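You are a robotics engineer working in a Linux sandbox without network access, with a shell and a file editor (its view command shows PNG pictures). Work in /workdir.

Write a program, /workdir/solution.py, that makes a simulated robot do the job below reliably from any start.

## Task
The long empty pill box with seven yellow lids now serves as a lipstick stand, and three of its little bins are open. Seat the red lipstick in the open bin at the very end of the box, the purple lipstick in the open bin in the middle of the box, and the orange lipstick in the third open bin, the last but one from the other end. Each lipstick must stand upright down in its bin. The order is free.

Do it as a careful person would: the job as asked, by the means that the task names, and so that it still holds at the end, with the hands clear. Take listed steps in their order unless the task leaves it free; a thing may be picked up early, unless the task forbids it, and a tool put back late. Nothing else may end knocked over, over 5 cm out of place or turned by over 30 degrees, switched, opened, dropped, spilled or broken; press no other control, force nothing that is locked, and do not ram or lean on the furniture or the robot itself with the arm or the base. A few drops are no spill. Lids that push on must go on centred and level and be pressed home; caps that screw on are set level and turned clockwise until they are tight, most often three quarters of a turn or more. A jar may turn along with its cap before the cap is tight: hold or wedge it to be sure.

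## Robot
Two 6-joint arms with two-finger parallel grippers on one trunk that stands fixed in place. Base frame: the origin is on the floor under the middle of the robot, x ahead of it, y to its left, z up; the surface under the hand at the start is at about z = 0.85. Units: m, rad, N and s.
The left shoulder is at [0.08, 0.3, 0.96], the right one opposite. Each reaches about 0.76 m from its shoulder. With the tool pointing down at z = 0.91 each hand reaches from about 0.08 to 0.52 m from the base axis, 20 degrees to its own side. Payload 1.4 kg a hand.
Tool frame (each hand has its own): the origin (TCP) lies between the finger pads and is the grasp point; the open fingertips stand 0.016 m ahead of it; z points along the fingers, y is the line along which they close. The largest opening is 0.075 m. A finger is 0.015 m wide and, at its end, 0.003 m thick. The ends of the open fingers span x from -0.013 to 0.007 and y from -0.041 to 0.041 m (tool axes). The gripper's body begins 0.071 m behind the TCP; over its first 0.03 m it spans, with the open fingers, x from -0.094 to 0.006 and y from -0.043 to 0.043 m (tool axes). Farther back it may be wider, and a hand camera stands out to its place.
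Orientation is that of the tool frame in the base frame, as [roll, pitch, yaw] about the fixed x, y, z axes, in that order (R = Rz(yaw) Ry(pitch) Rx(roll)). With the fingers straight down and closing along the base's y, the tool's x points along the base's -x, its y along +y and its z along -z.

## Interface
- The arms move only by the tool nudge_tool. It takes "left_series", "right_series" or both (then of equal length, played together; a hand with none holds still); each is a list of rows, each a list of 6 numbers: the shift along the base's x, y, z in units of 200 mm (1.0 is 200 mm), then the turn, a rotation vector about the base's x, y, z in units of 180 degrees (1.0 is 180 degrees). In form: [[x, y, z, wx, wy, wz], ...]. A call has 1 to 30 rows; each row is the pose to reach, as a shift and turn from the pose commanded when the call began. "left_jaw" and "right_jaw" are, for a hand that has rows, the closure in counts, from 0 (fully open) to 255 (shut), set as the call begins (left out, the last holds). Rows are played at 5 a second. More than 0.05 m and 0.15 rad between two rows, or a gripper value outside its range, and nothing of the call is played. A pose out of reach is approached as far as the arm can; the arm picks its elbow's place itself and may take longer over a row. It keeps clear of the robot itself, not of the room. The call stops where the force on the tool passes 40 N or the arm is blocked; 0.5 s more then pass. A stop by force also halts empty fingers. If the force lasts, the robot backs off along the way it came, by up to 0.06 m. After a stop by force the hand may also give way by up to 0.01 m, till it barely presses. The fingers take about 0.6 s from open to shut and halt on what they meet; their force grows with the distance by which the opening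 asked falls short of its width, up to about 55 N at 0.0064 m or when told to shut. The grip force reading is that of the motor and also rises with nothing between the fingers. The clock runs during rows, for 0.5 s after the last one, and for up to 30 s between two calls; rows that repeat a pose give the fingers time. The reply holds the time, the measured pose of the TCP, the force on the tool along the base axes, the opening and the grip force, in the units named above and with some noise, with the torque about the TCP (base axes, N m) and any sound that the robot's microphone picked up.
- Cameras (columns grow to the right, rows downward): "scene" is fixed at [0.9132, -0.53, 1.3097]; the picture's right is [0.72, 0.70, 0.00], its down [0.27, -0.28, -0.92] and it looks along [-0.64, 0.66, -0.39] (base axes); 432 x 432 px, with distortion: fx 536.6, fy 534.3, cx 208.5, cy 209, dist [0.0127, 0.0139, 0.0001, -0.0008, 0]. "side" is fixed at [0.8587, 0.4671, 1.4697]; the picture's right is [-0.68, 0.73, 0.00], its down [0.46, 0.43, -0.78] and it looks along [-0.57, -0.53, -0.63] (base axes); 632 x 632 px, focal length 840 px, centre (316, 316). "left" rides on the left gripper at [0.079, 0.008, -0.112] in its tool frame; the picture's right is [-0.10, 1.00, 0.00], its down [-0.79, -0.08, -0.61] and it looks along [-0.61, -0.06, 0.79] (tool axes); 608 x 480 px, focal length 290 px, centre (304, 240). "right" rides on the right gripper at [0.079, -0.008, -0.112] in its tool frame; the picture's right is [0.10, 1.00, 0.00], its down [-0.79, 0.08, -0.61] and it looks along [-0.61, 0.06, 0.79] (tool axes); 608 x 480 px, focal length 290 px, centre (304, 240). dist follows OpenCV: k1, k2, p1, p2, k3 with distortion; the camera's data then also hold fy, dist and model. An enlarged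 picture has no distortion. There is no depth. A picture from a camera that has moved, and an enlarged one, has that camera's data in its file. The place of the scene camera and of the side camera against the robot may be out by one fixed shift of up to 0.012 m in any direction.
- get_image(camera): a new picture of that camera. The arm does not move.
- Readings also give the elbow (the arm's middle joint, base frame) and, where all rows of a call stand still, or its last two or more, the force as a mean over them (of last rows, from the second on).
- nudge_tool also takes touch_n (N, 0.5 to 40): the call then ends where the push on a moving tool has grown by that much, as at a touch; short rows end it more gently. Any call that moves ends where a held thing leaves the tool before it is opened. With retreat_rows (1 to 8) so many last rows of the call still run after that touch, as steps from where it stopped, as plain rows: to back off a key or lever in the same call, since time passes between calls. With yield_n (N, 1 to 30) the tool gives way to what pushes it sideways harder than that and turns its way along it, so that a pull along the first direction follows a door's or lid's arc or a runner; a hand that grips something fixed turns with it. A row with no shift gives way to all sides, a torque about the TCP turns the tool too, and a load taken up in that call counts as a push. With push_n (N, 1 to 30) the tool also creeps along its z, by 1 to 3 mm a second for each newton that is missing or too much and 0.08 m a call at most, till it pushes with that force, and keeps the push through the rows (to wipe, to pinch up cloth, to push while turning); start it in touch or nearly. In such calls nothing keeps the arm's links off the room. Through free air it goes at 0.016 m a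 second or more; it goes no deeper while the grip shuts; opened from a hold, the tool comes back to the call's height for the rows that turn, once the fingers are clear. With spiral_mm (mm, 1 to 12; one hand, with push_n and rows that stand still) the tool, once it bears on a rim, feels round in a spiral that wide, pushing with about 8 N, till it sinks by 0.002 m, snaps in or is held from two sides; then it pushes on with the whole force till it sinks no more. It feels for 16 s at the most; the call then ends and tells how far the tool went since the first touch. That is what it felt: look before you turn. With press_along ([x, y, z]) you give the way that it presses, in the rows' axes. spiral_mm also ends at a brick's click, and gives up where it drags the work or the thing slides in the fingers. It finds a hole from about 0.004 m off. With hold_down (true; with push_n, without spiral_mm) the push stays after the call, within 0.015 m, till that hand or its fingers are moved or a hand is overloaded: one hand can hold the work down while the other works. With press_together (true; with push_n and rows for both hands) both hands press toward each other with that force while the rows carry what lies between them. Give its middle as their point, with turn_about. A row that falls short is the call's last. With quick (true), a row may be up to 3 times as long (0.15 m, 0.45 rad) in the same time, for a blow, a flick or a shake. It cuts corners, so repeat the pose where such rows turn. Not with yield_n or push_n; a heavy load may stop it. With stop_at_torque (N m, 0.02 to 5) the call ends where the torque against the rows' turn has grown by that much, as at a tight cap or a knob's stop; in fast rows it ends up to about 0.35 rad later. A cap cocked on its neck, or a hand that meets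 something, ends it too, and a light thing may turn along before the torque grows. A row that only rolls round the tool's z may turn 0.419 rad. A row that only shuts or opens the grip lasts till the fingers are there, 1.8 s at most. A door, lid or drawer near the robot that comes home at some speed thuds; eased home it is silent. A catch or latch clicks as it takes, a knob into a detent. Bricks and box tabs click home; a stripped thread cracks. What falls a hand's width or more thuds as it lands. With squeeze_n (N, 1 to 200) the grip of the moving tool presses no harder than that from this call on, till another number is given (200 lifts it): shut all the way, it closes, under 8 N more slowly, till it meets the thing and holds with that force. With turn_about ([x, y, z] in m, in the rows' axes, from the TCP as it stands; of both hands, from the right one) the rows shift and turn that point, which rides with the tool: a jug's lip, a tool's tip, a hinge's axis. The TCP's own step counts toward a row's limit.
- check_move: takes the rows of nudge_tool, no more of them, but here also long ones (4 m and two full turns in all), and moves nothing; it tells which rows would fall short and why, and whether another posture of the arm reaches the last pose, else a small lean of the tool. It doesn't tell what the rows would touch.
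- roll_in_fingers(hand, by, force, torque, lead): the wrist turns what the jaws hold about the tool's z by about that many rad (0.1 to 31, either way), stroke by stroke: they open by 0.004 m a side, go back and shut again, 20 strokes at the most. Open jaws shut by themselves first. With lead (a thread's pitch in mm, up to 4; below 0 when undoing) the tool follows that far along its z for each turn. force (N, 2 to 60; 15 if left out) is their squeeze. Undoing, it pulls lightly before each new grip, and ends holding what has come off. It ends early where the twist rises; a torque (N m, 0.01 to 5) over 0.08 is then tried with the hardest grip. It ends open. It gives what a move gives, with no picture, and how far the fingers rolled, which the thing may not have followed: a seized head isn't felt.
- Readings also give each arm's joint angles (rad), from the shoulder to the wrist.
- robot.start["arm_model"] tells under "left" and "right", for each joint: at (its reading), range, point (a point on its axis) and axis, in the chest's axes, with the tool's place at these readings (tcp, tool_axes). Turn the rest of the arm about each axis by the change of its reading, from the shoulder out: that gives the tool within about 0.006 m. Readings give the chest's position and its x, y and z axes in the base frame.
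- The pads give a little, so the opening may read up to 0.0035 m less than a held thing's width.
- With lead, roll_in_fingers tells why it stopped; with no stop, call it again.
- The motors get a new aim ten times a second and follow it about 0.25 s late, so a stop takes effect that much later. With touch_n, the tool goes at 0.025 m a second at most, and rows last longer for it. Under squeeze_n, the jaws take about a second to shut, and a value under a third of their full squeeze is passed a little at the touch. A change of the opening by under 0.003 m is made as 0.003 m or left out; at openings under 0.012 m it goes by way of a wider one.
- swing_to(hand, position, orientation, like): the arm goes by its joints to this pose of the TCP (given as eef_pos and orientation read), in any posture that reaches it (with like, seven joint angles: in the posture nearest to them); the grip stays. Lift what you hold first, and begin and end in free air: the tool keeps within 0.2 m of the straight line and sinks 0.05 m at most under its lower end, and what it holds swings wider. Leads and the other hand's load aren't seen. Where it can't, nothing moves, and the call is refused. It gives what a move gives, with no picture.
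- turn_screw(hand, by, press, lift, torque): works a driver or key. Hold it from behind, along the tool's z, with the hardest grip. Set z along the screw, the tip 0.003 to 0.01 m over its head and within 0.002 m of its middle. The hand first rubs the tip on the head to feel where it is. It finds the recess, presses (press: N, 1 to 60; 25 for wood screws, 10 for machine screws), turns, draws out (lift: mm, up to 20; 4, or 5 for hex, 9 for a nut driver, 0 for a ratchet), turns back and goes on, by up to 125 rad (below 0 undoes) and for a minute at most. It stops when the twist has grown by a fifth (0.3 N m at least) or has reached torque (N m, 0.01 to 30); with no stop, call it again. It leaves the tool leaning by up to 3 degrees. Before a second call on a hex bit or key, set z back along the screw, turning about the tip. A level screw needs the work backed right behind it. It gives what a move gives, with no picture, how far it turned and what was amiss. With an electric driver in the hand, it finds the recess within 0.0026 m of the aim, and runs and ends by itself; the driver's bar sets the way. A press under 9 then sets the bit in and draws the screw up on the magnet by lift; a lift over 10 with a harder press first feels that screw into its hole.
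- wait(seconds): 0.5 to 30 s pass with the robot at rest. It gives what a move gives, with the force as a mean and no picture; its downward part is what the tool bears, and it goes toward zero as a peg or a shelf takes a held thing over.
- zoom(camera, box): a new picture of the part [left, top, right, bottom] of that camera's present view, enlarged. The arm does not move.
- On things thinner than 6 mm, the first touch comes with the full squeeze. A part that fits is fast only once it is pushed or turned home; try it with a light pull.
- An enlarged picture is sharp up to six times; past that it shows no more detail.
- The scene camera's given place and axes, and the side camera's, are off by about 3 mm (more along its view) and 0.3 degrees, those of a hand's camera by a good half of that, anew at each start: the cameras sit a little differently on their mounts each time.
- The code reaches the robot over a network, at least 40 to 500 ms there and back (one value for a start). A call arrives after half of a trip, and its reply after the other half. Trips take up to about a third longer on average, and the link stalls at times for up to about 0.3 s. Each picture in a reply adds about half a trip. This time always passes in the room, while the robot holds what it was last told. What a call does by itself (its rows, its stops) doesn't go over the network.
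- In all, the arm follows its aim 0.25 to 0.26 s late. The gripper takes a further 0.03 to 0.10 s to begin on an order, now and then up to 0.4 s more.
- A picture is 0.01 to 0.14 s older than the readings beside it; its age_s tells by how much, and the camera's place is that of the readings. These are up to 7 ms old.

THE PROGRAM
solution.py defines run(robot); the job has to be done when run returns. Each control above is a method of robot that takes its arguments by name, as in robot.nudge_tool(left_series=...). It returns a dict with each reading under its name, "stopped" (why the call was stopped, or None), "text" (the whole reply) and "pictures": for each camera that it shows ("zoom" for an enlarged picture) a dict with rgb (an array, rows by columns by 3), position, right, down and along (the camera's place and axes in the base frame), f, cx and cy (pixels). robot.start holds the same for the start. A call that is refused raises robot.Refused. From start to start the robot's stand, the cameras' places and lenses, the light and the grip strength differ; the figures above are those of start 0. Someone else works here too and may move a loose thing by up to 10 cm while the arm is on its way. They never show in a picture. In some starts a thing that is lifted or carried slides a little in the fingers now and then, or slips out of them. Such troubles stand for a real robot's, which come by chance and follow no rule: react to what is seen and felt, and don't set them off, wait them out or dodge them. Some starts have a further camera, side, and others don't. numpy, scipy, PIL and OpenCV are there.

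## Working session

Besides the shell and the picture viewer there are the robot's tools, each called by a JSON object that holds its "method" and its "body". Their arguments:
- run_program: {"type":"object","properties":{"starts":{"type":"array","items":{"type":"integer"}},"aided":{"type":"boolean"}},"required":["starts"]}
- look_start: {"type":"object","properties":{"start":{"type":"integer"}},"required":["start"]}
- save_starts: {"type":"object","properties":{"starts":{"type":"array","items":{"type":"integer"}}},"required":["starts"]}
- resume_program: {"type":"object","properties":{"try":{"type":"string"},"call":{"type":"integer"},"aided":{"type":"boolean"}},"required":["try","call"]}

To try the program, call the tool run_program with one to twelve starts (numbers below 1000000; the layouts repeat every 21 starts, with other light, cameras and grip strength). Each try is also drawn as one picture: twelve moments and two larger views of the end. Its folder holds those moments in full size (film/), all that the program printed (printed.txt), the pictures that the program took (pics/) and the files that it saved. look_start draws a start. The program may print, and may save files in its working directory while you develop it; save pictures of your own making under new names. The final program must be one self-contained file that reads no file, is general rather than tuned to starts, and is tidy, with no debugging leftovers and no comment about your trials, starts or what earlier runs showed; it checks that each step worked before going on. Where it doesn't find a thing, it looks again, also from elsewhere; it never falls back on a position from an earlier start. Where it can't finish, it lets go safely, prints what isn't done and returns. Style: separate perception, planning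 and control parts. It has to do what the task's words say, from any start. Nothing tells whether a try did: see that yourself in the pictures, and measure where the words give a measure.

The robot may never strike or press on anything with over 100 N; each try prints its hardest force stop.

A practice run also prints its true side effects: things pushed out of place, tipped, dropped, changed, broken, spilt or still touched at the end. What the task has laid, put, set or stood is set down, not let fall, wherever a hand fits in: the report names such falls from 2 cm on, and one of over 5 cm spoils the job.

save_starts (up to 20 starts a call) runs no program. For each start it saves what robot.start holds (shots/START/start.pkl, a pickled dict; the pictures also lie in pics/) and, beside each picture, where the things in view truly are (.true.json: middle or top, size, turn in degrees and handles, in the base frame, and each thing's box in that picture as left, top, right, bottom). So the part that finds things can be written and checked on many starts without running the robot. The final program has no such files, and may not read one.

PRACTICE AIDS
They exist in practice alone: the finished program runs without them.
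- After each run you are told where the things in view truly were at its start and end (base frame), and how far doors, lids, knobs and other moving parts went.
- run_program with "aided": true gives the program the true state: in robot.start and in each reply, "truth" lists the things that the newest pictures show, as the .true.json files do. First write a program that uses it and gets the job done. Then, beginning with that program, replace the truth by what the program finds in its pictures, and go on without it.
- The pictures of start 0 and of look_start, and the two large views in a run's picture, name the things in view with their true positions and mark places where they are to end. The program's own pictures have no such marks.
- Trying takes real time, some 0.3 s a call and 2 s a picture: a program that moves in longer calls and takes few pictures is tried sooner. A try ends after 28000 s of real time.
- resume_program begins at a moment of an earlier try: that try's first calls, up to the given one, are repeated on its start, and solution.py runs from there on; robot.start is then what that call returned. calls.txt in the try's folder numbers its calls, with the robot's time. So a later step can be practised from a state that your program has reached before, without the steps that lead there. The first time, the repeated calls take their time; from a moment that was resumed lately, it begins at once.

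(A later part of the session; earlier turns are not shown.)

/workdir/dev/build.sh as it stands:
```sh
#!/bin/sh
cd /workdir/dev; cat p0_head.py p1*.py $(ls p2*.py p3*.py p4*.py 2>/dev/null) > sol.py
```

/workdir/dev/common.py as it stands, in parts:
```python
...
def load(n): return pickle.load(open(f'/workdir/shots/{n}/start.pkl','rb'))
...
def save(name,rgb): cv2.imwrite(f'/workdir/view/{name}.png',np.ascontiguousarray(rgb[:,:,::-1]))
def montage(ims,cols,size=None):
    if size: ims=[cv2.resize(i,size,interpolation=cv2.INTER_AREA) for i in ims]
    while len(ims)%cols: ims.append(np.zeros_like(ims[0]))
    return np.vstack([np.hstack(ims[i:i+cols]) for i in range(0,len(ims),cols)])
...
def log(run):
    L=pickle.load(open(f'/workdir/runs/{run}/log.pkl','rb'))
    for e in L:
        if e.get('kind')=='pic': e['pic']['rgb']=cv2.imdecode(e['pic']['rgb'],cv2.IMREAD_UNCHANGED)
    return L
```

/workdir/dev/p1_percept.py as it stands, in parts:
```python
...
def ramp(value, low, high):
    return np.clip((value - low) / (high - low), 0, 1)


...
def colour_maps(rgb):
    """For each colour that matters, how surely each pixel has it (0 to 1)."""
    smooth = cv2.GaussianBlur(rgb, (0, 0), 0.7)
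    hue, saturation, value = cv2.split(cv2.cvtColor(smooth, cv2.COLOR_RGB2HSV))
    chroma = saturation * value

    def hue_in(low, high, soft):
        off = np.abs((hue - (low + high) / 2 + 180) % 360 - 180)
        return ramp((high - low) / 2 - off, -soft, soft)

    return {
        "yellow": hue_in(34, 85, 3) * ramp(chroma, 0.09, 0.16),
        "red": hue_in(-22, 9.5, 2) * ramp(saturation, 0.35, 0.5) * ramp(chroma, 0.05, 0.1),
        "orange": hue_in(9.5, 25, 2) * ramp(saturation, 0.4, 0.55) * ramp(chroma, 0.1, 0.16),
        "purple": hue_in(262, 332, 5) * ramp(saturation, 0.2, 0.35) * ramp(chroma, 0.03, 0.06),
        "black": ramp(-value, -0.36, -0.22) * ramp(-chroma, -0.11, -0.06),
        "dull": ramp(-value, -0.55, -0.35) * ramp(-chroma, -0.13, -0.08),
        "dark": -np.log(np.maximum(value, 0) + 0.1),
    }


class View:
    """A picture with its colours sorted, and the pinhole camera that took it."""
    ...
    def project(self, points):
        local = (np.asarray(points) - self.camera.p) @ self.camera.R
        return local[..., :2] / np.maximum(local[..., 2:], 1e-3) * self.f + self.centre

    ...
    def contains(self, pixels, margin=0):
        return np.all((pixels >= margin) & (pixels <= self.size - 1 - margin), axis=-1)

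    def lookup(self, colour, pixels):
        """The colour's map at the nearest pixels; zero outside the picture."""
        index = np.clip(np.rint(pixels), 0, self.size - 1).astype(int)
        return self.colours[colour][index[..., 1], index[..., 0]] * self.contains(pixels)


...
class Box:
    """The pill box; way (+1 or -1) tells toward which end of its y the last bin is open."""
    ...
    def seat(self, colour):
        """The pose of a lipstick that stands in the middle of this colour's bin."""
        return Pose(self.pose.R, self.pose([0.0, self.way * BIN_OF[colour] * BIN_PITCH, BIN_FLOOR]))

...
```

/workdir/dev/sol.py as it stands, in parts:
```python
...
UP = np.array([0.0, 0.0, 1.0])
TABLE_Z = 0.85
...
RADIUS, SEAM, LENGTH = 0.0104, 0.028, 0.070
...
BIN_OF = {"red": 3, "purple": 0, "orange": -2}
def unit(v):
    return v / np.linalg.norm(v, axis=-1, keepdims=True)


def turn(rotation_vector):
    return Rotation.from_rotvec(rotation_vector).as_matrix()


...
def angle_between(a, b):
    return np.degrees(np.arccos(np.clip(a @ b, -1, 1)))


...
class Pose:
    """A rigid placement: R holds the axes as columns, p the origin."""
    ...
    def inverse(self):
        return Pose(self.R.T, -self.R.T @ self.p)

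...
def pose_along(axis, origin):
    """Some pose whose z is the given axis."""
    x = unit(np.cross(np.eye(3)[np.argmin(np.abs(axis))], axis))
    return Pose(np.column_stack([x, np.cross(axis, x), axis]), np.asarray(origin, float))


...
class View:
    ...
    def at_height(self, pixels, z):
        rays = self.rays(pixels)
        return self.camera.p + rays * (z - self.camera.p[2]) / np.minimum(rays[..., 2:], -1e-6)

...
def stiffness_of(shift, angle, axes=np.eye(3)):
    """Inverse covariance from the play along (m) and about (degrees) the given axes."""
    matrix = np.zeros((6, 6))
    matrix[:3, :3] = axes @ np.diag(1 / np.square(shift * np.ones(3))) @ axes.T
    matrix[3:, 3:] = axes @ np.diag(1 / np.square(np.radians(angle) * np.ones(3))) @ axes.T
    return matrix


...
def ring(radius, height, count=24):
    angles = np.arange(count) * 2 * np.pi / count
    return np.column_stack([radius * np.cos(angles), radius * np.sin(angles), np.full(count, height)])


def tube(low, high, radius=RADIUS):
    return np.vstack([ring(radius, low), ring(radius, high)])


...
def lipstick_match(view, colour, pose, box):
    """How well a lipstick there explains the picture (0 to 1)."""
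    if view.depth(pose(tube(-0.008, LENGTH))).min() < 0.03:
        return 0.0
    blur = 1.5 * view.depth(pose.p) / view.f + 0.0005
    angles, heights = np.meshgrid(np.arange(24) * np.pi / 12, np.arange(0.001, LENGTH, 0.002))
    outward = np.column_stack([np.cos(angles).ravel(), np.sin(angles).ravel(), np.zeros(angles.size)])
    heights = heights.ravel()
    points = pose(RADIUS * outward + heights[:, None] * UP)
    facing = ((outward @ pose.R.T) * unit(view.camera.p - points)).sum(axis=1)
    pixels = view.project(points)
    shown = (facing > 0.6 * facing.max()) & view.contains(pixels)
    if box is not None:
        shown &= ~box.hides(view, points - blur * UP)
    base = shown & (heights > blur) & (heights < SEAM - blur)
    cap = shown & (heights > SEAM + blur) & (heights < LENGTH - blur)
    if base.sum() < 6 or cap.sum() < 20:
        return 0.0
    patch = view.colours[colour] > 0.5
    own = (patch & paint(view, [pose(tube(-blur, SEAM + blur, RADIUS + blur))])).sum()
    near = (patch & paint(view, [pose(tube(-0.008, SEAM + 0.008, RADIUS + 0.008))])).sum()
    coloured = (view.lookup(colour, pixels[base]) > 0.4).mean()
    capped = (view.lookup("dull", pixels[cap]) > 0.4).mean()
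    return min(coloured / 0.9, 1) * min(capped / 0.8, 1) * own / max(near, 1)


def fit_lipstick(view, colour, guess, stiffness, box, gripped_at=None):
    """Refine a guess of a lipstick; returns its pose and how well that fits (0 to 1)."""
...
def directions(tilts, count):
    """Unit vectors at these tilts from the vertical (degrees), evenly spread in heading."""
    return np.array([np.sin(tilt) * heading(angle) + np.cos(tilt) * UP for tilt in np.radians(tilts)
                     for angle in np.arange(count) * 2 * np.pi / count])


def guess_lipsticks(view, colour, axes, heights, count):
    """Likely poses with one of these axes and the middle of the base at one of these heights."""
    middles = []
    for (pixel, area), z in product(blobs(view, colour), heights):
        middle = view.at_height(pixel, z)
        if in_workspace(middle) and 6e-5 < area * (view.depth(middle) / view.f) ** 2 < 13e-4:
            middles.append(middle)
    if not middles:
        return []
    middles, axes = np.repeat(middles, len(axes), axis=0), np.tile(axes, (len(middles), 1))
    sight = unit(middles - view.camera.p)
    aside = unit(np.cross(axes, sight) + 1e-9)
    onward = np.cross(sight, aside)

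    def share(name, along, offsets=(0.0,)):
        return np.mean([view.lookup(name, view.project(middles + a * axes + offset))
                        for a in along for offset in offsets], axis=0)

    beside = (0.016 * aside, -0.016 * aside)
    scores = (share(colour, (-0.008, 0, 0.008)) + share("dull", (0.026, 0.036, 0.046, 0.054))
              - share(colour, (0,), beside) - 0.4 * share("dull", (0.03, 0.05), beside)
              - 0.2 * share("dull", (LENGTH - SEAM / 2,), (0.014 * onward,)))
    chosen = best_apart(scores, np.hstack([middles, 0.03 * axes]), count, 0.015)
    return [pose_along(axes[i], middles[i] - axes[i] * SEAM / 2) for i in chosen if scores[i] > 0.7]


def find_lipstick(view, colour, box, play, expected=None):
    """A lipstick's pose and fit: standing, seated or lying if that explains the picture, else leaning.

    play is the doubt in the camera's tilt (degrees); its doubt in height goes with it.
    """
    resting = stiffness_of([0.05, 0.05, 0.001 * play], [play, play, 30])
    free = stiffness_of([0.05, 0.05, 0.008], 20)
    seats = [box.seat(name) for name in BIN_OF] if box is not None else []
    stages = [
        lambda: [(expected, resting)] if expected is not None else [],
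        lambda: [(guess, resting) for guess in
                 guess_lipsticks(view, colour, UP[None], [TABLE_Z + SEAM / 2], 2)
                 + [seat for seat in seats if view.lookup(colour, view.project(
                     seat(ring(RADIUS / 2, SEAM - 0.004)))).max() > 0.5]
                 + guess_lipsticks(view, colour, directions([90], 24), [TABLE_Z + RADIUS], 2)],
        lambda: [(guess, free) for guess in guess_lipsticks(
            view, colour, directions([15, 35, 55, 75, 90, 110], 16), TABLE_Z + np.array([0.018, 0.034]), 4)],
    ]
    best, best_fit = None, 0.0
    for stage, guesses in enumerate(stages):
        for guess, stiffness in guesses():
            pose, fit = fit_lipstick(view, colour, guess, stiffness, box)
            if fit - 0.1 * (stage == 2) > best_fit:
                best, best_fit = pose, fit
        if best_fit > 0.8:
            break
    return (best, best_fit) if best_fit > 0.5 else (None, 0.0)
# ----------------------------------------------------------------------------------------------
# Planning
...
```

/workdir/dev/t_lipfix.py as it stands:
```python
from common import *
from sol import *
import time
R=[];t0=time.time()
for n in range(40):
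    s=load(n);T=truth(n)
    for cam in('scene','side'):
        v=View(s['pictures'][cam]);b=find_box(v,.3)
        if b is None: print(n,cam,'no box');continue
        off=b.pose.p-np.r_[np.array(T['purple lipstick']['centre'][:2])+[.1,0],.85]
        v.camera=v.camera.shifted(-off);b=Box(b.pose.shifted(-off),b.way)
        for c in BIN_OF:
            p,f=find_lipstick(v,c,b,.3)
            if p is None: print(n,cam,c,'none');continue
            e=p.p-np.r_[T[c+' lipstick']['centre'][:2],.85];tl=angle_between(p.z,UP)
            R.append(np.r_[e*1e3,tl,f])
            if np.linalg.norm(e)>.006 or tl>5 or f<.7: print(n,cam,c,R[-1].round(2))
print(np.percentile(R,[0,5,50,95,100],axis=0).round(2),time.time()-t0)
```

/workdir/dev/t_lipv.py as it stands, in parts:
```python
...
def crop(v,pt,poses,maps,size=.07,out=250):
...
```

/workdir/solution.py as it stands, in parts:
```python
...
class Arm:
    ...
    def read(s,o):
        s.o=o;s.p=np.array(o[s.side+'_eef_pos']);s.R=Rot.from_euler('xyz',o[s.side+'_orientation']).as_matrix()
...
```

View /workdir/view/v1.png

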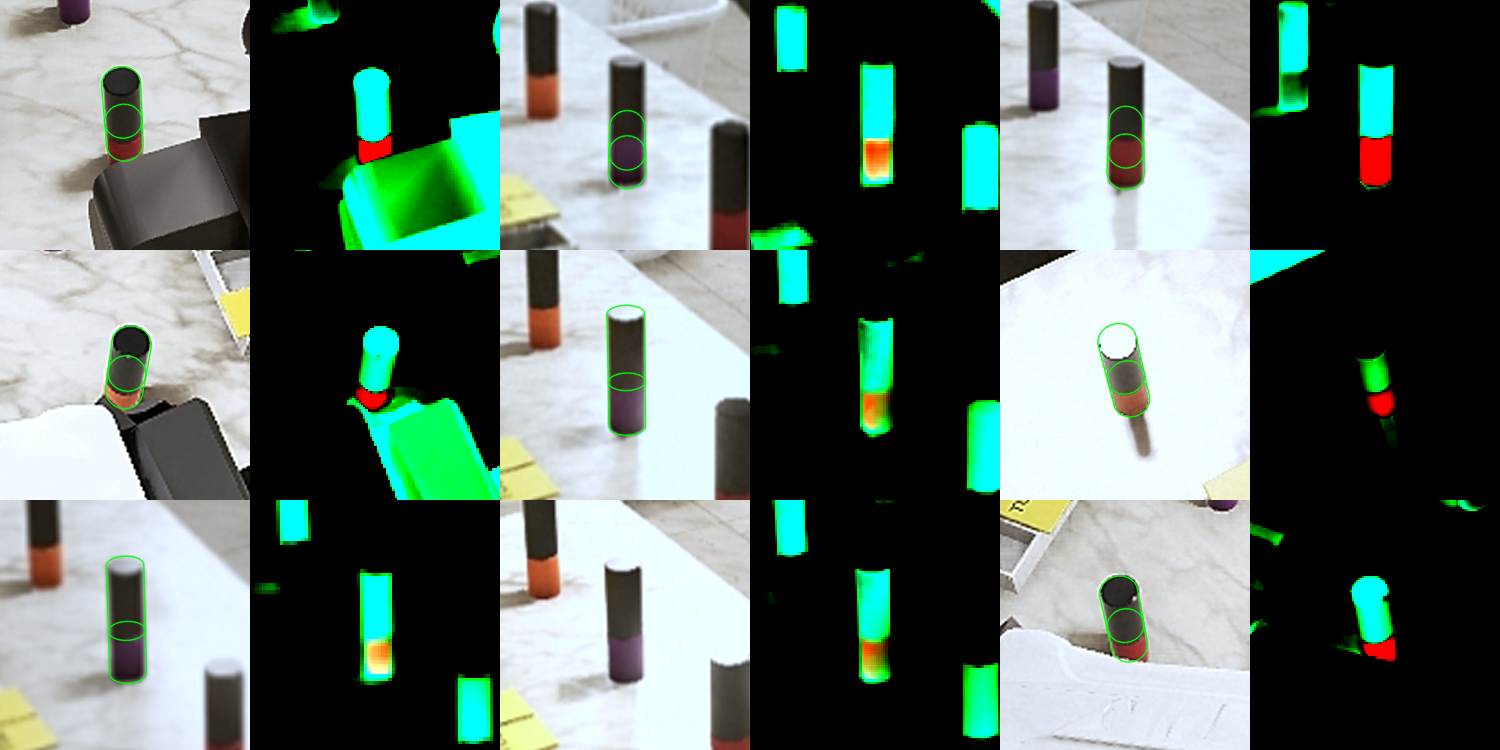

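```bash
cd /workdir/dev; python - <<'E'
s=open('p1_percept.py').read()
s=s.replace('''ramp(saturation, 0.2, 0.35) * ramp(chroma, 0.03, 0.06)''','''ramp(saturation, 0.1, 0.22) * ramp(chroma, 0.025, 0.05)''')
s=s.replace('''ramp(saturation, 0.35, 0.5) * ramp(chroma, 0.05, 0.1)''','''ramp(saturation, 0.3, 0.45) * ramp(chroma, 0.05, 0.1)''')
s=s.replace('''ramp(saturation, 0.4, 0.55) * ramp(chroma, 0.1, 0.16)''','''ramp(saturation, 0.3, 0.45) * ramp(chroma, 0.1, 0.16)''')
open('p1_percept.py','w').write(s)
s=open('p1_percept_b.py').read()
s=s.replace('''    return min(coloured / 0.9, 1) * min(capped / 0.8, 1) * own / max(near, 1)
''','''    sight = unit(pose.p - view.camera.p)
    onward = unit(pose.z - sight * (sight @ pose.z))
    end = pose([0, 0, LENGTH]) + (RADIUS * abs(sight @ pose.z) + blur + 0.001) * onward
    runs_on = (view.lookup("dull", view.project(end + np.outer([0, 0.002, 0.004], onward))) > 0.4).mean()
    return min(coloured / 0.9, 1) * min(capped / 0.8, 1) * (1 - 0.2 * runs_on) * own / max(near, 1)
''')
s=s.replace('''                     seat(ring(RADIUS / 2, SEAM - 0.004)))).max() > 0.5]
                 + guess_lipsticks(view, colour, directions([90], 24), [TABLE_Z + RADIUS], 2)],
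''','''                     seat(ring(RADIUS / 2, SEAM - 0.004)))).max() > 0.5]],
        lambda: [(guess, resting) for guess in
                 guess_lipsticks(view, colour, directions([90], 24), [TABLE_Z + RADIUS], 3)],
''').replace("(stage == 2)","(stage == 3)")
open('p1_percept_b.py','w').write(s)
E
./build.sh; python t_lipfix.py
cat > t_liphand.py <<'E'
from common import *
from sol import *
from t_lipv import crop
import time
def lip_truth(tr,c):
    t=[x for x in tr if x['name']==c+' lipstick']
    caps=[np.array(x['centre']) for x in tr if x['name']=='lipstick cap']
    if not t or not caps: return None
    m=np.array(t[0]['centre']);k=min(caps,key=lambda k:np.linalg.norm(k-m))
    if np.linalg.norm(k-m)>.025: return None
    a=unit(k-m) if t[0]['tilt']>1 else UP
    return pose_along(a,m-a*.032),t[0]['tilt']
if __name__=='__main__':
  D=pickle.load(open('boxhand2.pkl','rb'));R={};ims=[];t0=time.time()
  for n,l,p,b,H,Ht,m,tr in D:
    if m<.7: continue
    own,stage=l.split()
    v=View(p);W=Ht@H.inverse();v.camera=W@v.camera;b=Box(W@b.pose,1)
    for c in BIN_OF:
        if c==own and stage in('lifted','hover','seated'): continue
        T=lip_truth(tr,c)
        if T is None: continue
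        T,tilt=T
        if not v.contains(v.project(T(tube(0,LENGTH)))).all(): continue
        q,f=find_lipstick(v,c,b,1.0)
        key=(stage if c==own else 'other'+('bin' if T.p[0]>b.pose.p[0]-.03 else ''))
        if q is None: r=np.r_[np.full(4,np.nan),0]
        else: r=np.r_[(q.p-T.p)*1e3,angle_between(q.z,T.z),f]
        R.setdefault(key,[]).append(r)
        bad=q is not None and(np.linalg.norm(r[:3])>7 or r[3]>8)
        if bad or (c==own and f<.7):
            print(n,l,c,tilt,r.round(2))
            if len(ims)<36: ims+=crop(v,T([0,0,.035]),[q],(c,'dull','black'))
  for k,r in R.items():
    r=np.array(r);print(k,len(r),'missing',np.isnan(r[:,0]).sum());print(np.nanpercentile(r,[0,10,50,90,100],axis=0).round(2).T.tolist())
  print(time.time()-t0);save('v1',montage(ims,6))
E
python t_liphand.py
```

```text
2 side red [ 0.25 -3.15 11.18 10.62  0.83]
4 side orange [-2.65 -5.14 17.8   5.1   0.85]
12 side orange [-0.44  0.18 -0.01  0.06  0.65]
14 side red [ 2.97 -6.2   0.06  9.67  0.71]
32 side red [ 2.56 -3.83  1.17  5.98  0.87]
[[-2.65 -6.2  -0.04  0.    0.65]
 [-1.34 -1.89 -0.03  0.02  0.86]
 [-0.07 -0.1  -0.01  0.07  0.97]
 [ 0.82  1.35  0.    0.17  0.99]
 [ 2.97  2.4  17.8  10.62  0.99]] 31.702488660812378
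15 red left red 0 [ 7.91 -2.3  -3.68  0.28  0.93]
15 orange far purple 0 [ 9.7   5.13 -3.1   0.07  0.95]
15 orange around orange 0 [-8.56  0.24  1.9   1.09  1.  ]
15 orange lifted purple 0 [ 6.86  4.59 -1.76  0.46  0.78]
15 orange left purple 0 [ 8.    6.78 -3.71  0.89  0.75]
15 orange left orange 0 [ 8.36  3.12 -3.71  0.1   0.88]
25 red left red 0 [ 8.17 -2.1  -3.88  0.62  0.9 ]
25 purple far red 0 [ 7.44  0.27 -2.52  0.25  0.98]
25 purple left purple 0 [ 8.77 -3.11 -3.82  0.13  0.92]
25 orange far purple 0 [ 8.62  5.74 -3.08  0.02  0.95]
25 orange near orange 0 [-7.89  1.82  1.05  1.17  0.99]
25 orange left purple 0 [ 6.35  5.29 -2.25  0.47  0.97]
25 orange left orange 0 [ 6.22  2.26 -2.54  0.1   0.93]
9 red left red 0 [ 8.48 -2.74 -4.09  0.48  0.87]
9 purple far red 0 [ 9.57  0.72 -2.99  0.25  0.98]
9 purple left purple 0 [ 8.65 -3.19 -3.96  0.24  0.92]
9 orange near red 0 [10.92 11.23 -0.63  0.2   0.89]
9 orange near purple 0 [ 8.67  6.57 -0.73  0.16  0.78]
9 orange lifted purple 0 [12.99  9.75 -2.57  0.23  0.88]
9 orange hover purple 0 [ 4.32  5.77 -1.94  0.55  0.97]
9 orange left purple 0 [ 8.25  8.08 -3.6   0.68  0.76]
9 orange left orange 0 [ 8.12  3.45 -3.68  0.12  0.88]
2 red left red 0 [ 8.   -2.26 -3.78  0.37  0.86]
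2 purple far red 0 [ 8.57  0.77 -2.64  0.33  0.98]
2 purple left purple 0 [ 6.73 -2.8  -3.71  0.42  0.81]
2 orange far red 0 [10.14  9.18 -3.07  0.15  0.8 ]
2 orange far purple 0 [10.34  6.41 -3.21  0.16  0.96]
2 orange around purple 0 [100.71 100.3    7.09  89.99   0.63]
2 orange lifted purple 0 [11.94  8.77 -2.76  0.1   0.84]
2 orange hover purple 0 [ 4.93  5.34 -2.45  0.6   0.95]
2 orange left purple 0 [ 7.9   7.21 -3.94  0.74  0.74]
2 orange left orange 0 [ 7.97  2.91 -3.68  0.15  0.85]
8 red left red 0 [ 8.   -2.   -3.57  0.19  0.87]
8 purple far red 0 [10.39  1.42 -3.    0.21  0.93]
8 purple lifted red 0 [10.04  2.66 -2.41  0.26  0.99]
8 purple left purple 0 [ 9.11 -2.91 -3.85  0.19  0.92]
8 orange far red 0 [12.62 11.79 -3.82  0.21  0.74]
8 orange far purple 0 [11.04  7.26 -3.55  0.08  0.97]
8 orange hover purple 0 [ 6.07  7.36 -3.93  0.22  0.79]
8 orange seated purple 0 [10.22 10.2  -1.83  0.15  0.65]
8 orange opened purple 0 [ 7.56  7.48 -0.76  0.23  0.62]
8 orange left purple 0 [ 7.55  6.81 -2.88  0.31  0.96]
8 orange left orange 0 [ 8.52  3.34 -3.56  0.14  0.94]
35 red left red 0 [ 7.72 -2.51 -3.62  0.17  0.93]
35 purple left purple 0 [ 7.79 -3.59 -3.5   0.39  0.95]
35 orange far purple 0 [ 9.66  5.35 -3.23  0.1   0.97]
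35 orange around purple 0 [124.39  95.91   7.04  90.3    0.7 ]
35 orange lifted purple 0 [10.45  6.99 -2.15  0.12  0.84]
35 orange hover purple 0 [ 6.53  5.57 -3.32  0.39  0.93]
far 16 missing 0
[[-2.57, -2.44, -1.31, -0.08, 0.04], [-2.75, -0.96, -0.2, 0.29, 0.45], [-1.61, -1.4, -0.71, -0.06, 0.22], [0.17, 0.3, 0.73, 1.27, 1.33], [0.97, 0.98, 0.99, 1.0, 1.0]]
other 60 missing 0
[[-2.18, -0.86, 0.64, 1.77, 2.74], [-3.27, -2.56, -1.36, 0.23, 1.47], [-2.47, -1.97, -1.11, -0.41, 0.32], [0.1, 0.32, 0.67, 1.1, 1.41], [0.74, 0.93, 0.98, 0.99, 1.0]]
near 18 missing 0
[[-7.89, -3.14, -0.76, 0.71, 1.53], [-2.15, -1.67, -0.53, 1.14, 1.82], [-2.05, -1.8, -0.84, 1.08, 1.18], [0.31, 0.48, 0.73, 1.14, 1.34], [0.77, 0.86, 0.99, 1.0, 1.0]]
around 18 missing 0
[[-8.56, -4.84, -0.96, -0.23, -0.07], [-1.55, -1.4, -0.63, 0.38, 0.61], [-1.37, -1.31, -0.57, 1.18, 1.9], [0.17, 0.22, 0.55, 0.96, 1.11], [0.92, 0.96, 0.99, 1.0, 1.0]]
opened 17 missing 0
[[-2.78, -2.62, -1.28, -0.17, 0.18], [-1.53, -0.79, -0.14, 1.13, 1.6], [-0.04, -0.01, 0.11, 0.46, 0.55], [0.12, 0.18, 0.42, 0.59, 0.71], [0.74, 0.88, 0.95, 0.98, 0.99]]
left 17 missing 0
[[1.18, 6.53, 8.0, 8.7, 9.11], [-3.59, -3.14, -2.3, 3.21, 3.45], [-4.09, -3.91, -3.68, -3.11, -0.07], [0.1, 0.11, 0.19, 0.45, 0.62], [0.81, 0.86, 0.91, 0.94, 0.95]]
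otherbin 106 missing 6
[[-3.14, -1.08, 2.35, 10.23, 124.39], [-0.79, -0.03, 1.44, 7.37, 100.3], [-3.94, -3.08, -0.32, 0.37, 7.09], [0.02, 0.09, 0.26, 0.77, 90.3], [0.0, 0.63, 0.92, 0.98, 1.0]]
14.616252660751343
```

View /workdir/view/v1.png

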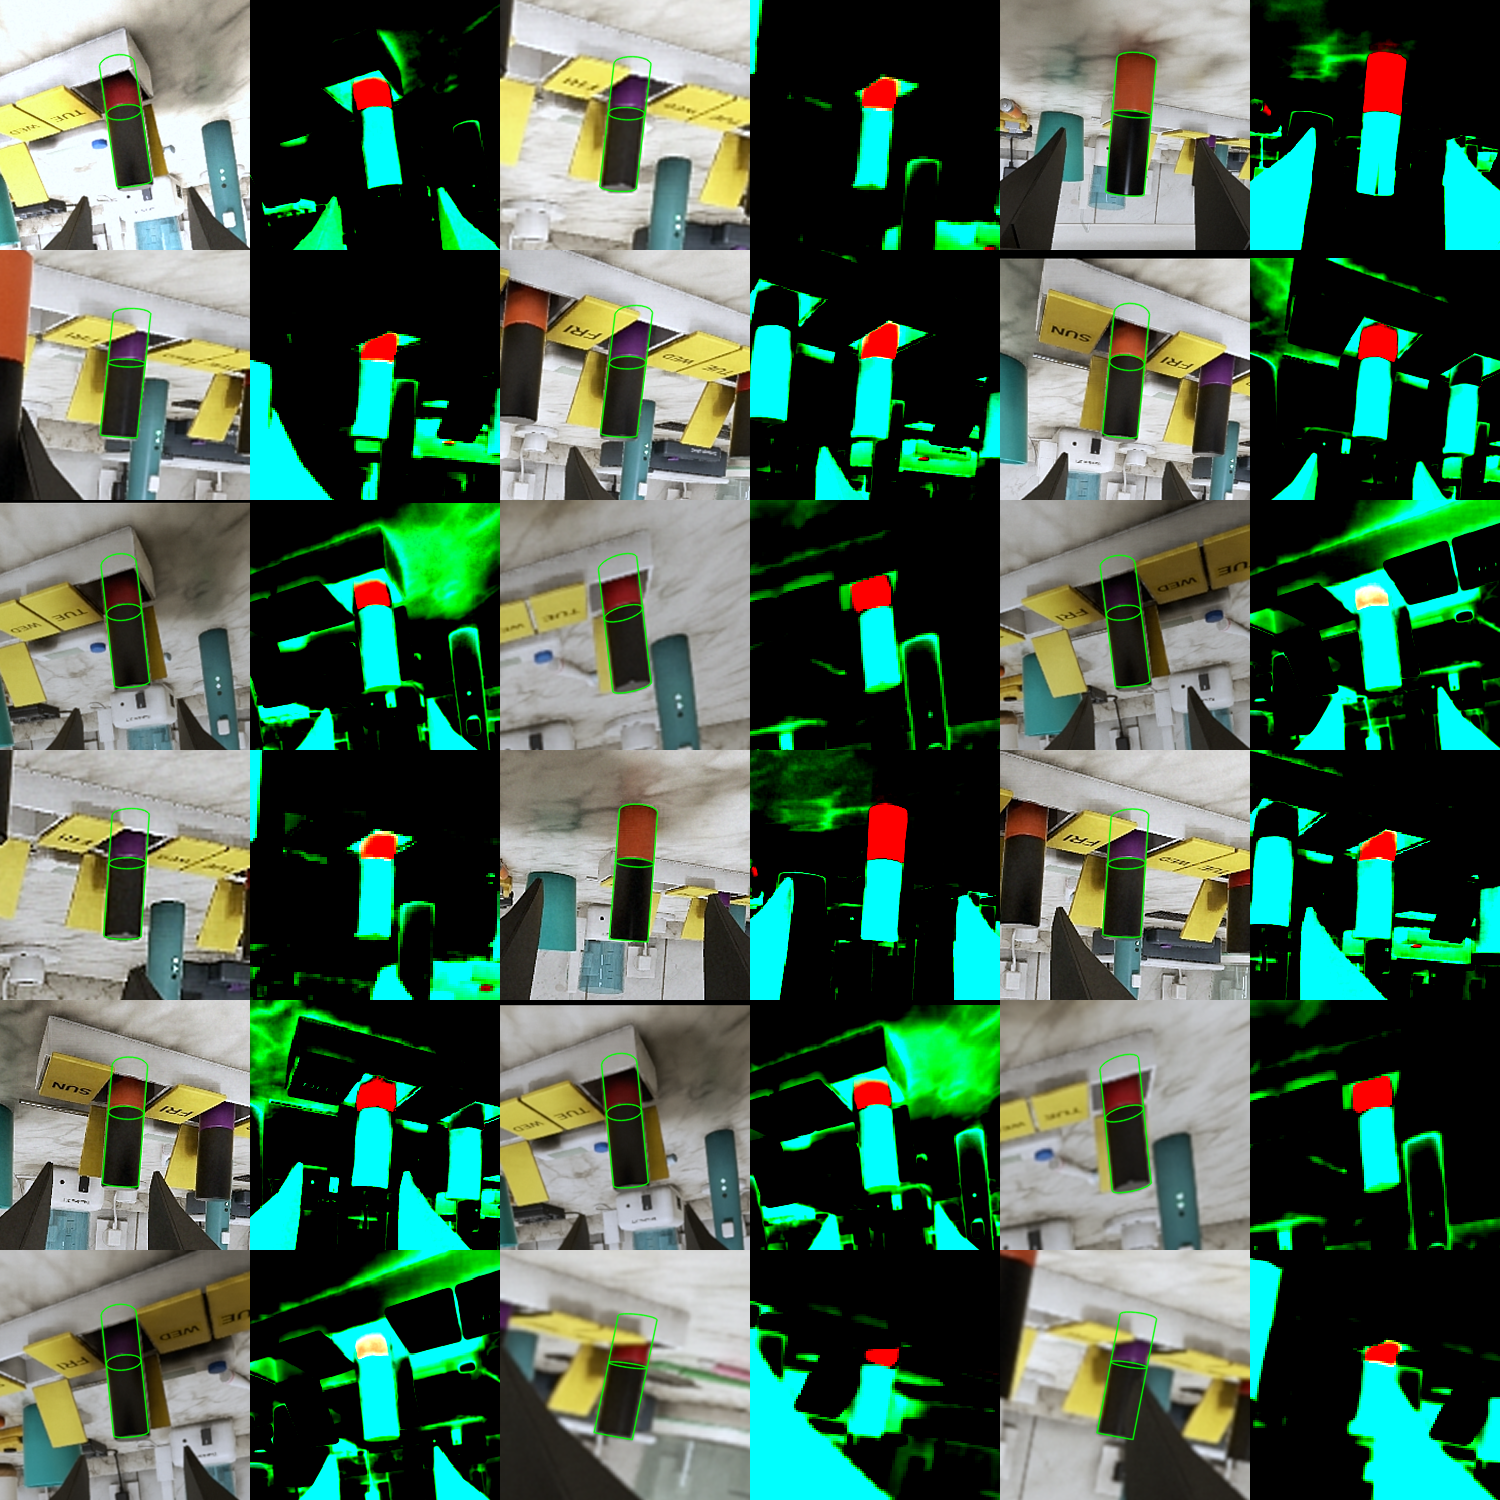

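```bash
cd /workdir/dev; python - <<'E'
s=open('p1_percept_b.py').read()
i=s.index('def find_lipstick')
s=s[:i]+'''def find_lipstick(view, colour, box, play, expected=None):
    """A lipstick's pose and its fit, or None and 0; play is the doubt in the camera's tilt (degrees).

    The plainest explanation that fits is taken: as expected, seated, standing, lying or leaning.
    """
    resting = stiffness_of([0.05, 0.05, 0.001 * play], [play, play, 30])
    free = stiffness_of([0.05, 0.05, 0.008], 20)
    seats = [box.seat(name) for name in BIN_OF] if box is not None else []
    explanations = [
        (resting, lambda: [] if expected is None else [expected]),
        (resting, lambda: [seat for seat in seats if view.lookup(
            colour, view.project(seat(ring(RADIUS / 2, SEAM - 0.004)))).max() > 0.5]),
        (resting, lambda: guess_lipsticks(view, colour, UP[None], [SEAM / 2], 2)),
        (resting, lambda: guess_lipsticks(view, colour, directions([90], 24), [RADIUS], 3)),
        (free, lambda: guess_lipsticks(view, colour, directions([15, 35, 55, 75, 90, 110], 16),
                                       [0.018, 0.034], 4)),
    ]
    best, best_fit, to_beat = None, 0.0, 0.55
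    for stiffness, guesses in explanations:
        for guess in guesses():
            pose, fit = fit_lipstick(view, colour, guess, stiffness, box)
            if fit > to_beat:
                best, best_fit, to_beat = pose, fit, fit
        if best_fit > 0.85:
            break
        to_beat = max(to_beat, best_fit + 0.08)
    return best, best_fit
'''
s=s.replace('''        middle = view.at_height(pixel, z)
''','''        middle = view.at_height(pixel, TABLE_Z + z)
''').replace("at one of these heights.","at one of these heights.")
open('p1_percept_b.py','w').write(s)
E
./build.sh; python t_liphand.py | cut -c1-200
cat > t_held.py <<'E'
from common import *
from sol import *
from t_lipv import crop
from t_liphand import lip_truth
D=pickle.load(open('boxhand2.pkl','rb'));R={};ims=[]
Z={n:{e['label']:e for e in log(f'005_start{n}') if e.get('box')} for n in(15,25,9,2,8,35)}
cnt={}
for n,l,p,b,H,Ht,m,tr in D:
    c,stage=l.split()
    if stage not in('lifted','hover','seated') or m<.75: continue
    cnt[n,l]=k=cnt.get((n,l),0)+1
    T=lip_truth(tr,c)
    if T is None or T[1]>20: continue
    T,tilt=T
    v=View(p);W=Ht@H.inverse();v.camera=W@v.camera;b=Box(W@b.pose,1)
    vs=[(stage+str(k),v)]
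    if stage=='hover' and k==2:
        z=View(Z[n][c+' hoverzoom']['pic'],v.gains);z.camera=W@z.camera;vs.append(('zoom',z))
    for key,v in vs:
        g=Pose(turn([.03,.03,0])@T.R,T.p+[.003,-.002,.003])
        q,f=fit_lipstick(v,c,g,stiffness_of(.02,8),b,.048)
        R.setdefault(key,[]).append(np.r_[(q.p-T.p)*1e3,np.degrees(q.z-T.z)[:2],f])
        if key=='zoom': print(n,c,tilt,R[key][-1].round(2),R['hover2'][-1].round(2));ims+=crop(v,T([0,0,.035]),[q],(c,'dull','black'),.045)[:1]
for k,r in R.items(): print(k,len(r),np.mean(r,0).round(2),np.std(r,0).round(2),np.min(r,0)[-1].round(2))
save('v1',montage(ims,6))
E
python t_held.py
```

```text
15 orange around orange 0 [-8.56  0.24  1.9   1.09  1.  ]
15 orange lifted purple 0 [ 6.86  4.59 -1.76  0.46  0.78]
25 purple left purple 0 [ 8.77 -3.11 -3.82  0.13  0.92]
25 orange near orange 0 [-7.89  1.82  1.05  1.17  0.99]
9 red left red 0 [ 8.71 -2.49 -5.51  3.43  0.92]
9 orange near red 0 [10.92 11.23 -0.63  0.2   0.89]
9 orange near purple 0 [ 8.67  6.57 -0.73  0.16  0.78]
9 orange lifted purple 0 [ 7.71  6.43 -1.5   0.4   0.88]
2 orange around purple 0 [100.71 100.3    7.09  89.99   0.63]
2 orange lifted purple 0 [ 8.62  6.62 -2.    0.38  0.84]
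8 purple lifted red 0 [ 7.51  2.02 -1.77  0.39  0.99]
8 orange opened purple 0 [ 7.56  7.48 -0.76  0.23  0.62]
8 orange left purple 0 [ 5.81  5.04 -2.13  0.5   0.95]
35 orange around purple 0 [124.39  95.91   7.04  90.3    0.7 ]
35 orange lifted purple 0 [ 6.33  4.44 -1.2   0.34  0.84]
far 16 missing 0
[[-2.57, -2.44, -1.31, -0.08, 0.04], [-2.75, -0.96, -0.2, 0.29, 0.45], [-1.61, -1.4, -0.71, -0.06, 0.22], [0.17, 0.3, 0.73, 1.27, 1.33], [0.97, 0.98, 0.99, 1.0, 1.0]]
other 60 missing 0
[[-2.18, -0.86, 0.64, 1.77, 2.74], [-3.27, -2.56, -1.36, 0.23, 1.47], [-2.47, -1.97, -1.11, -0.41, 0.32], [0.1, 0.32, 0.67, 1.1, 1.41], [0.74, 0.93, 0.98, 0.99, 1.0]]
near 18 missing 0
[[-7.89, -3.14, -0.76, 0.71, 1.53], [-2.15, -1.67, -0.53, 1.14, 1.82], [-2.05, -1.8, -0.84, 1.08, 1.18], [0.31, 0.48, 0.73, 1.14, 1.34], [0.77, 0.86, 0.99, 1.0, 1.0]]
around 18 missing 0
[[-8.56, -4.84, -0.96, -0.23, -0.07], [-1.55, -1.4, -0.63, 0.38, 0.61], [-1.37, -1.31, -0.57, 1.18, 1.9], [0.17, 0.22, 0.55, 0.96, 1.11], [0.92, 0.96, 0.99, 1.0, 1.0]]
opened 17 missing 0
[[-2.78, -2.62, -1.38, -0.36, 0.01], [-1.53, -0.94, -0.13, 1.06, 1.57], [-0.0, 0.02, 0.2, 0.46, 0.55], [0.09, 0.13, 0.3, 0.53, 0.71], [0.74, 0.88, 0.94, 0.97, 0.99]]
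left 17 missing 0
[[1.18, 1.25, 3.59, 6.18, 8.77], [-3.11, -2.49, -0.95, 1.37, 1.99], [-5.51, -2.62, -1.26, -0.78, -0.07], [0.02, 0.09, 0.32, 0.7, 3.43], [0.79, 0.83, 0.87, 0.92, 0.93]]
otherbin 106 missing 6
[[-3.14, -1.03, 1.95, 6.34, 124.39], [-0.7, -0.09, 1.23, 4.46, 100.3], [-2.13, -1.2, -0.21, 0.38, 7.09], [0.03, 0.1, 0.23, 0.67, 90.3], [0.0, 0.63, 0.91, 0.97, 0.99]]
14.052923440933228
15 red 4 [-1.68  1.06  0.88  0.41 -0.78  0.89] [-0.6   1.49  0.86 -1.03 -1.32  0.93]
15 purple 5 [ 0.15  0.17 -0.17  0.37 -0.48  0.89] [ 0.72  0.09 -0.31 -0.31 -0.29  0.88]
15 orange 2 [-0.88  0.91  0.23  0.36 -1.97  0.97] [-0.82  1.19 -0.01  0.26 -1.88  0.99]
25 red 1 [-1.41  0.2   0.35  0.02 -0.91  0.86] [-0.36  0.84  0.41 -1.05 -1.4   0.9 ]
25 purple 2 [-0.04 -0.33  0.11 -1.33  0.85  0.77] [ 0.12 -1.38 -0.02 -1.05  1.89  0.89]
25 orange 1 [-0.57 -0.35  0.35 -1.92  0.19  1.  ] [-0.24 -0.36  0.08 -0.39  0.97  0.99]
9 red 1 [-1.62  0.32  0.61 -0.62  0.58  0.87] [-1.46 -0.24  0.61  0.21  2.18  0.93]
9 purple 1 [-0.42  0.55  0.28 -1.14 -0.23  0.8 ] [-1.04 -0.38  0.18  0.63  0.4   0.89]
9 orange 6 [-0.01 -2.49  1.13 -0.52  3.43  0.96] [ 0.5  -2.55  0.98 -0.67  3.56  0.99]
2 red 2 [-2.07  0.97  0.07  0.82 -1.17  0.91] [-1.34  1.    0.07 -0.6  -0.91  0.96]
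2 purple 1 [-0.12  1.28  0.05 -2.23 -0.9   0.73] [-0.91 -1.22  0.1  -0.95  2.89  0.9 ]
2 orange 1 [-1.85  0.24  0.35  0.43  0.16  0.98] [-1.35  0.22  0.21  0.32  0.14  0.98]
8 red 1 [-2.12 -0.29  1.29  0.39  1.02  0.89] [-1.24 -0.    1.21 -0.39  0.83  0.92]
8 purple 1 [-0.22  0.03  0.39 -1.69  0.47  0.86] [ 0.42 -0.27  0.41 -1.66  0.69  0.9 ]
8 orange 0 [-0.63 -0.28  0.32 -2.1  -0.37  0.98] [ 0.15 -0.07 -0.24 -0.52  0.1   0.98]
35 red 1 [-2.08  0.25  0.4   0.74  0.5   0.85] [-0.9   0.56  0.36 -0.91  0.54  0.94]
35 purple 1 [ 0.11 -0.61  0.38 -0.23  0.91  0.94] [-0.23 -0.59  0.67 -1.08  1.49  0.94]
lifted1 17 [-0.44 -0.76 -0.65 -1.18  0.76  0.96] [1.24 1.14 0.64 1.53 1.23 0.04] 0.84
hover1 17 [ 0.04 -0.28  0.48 -1.26  0.49  0.98] [0.58 0.79 0.36 0.96 0.95 0.02] 0.91
hover2 17 [-0.5  -0.1   0.33 -0.54  0.58  0.94] [0.68 0.98 0.41 0.6  1.47 0.04] 0.88
zoom 17 [-0.91  0.1   0.41 -0.49  0.08  0.89] [0.83 0.84 0.37 1.02 1.16 0.07] 0.73
hover3 17 [-0.75 -0.51  0.38 -0.12  0.96  0.94] [0.86 0.94 0.3  1.13 1.   0.05] 0.85
hover4 17 [-0.99  0.09  0.29  0.08  0.33  0.92] [2.89 1.87 0.55 3.19 1.77 0.09] 0.6
seated1 17 [-2.93  0.38  0.    2.26 -0.02  0.93] [1.11 2.06 0.41 1.34 1.79 0.08] 0.64
```

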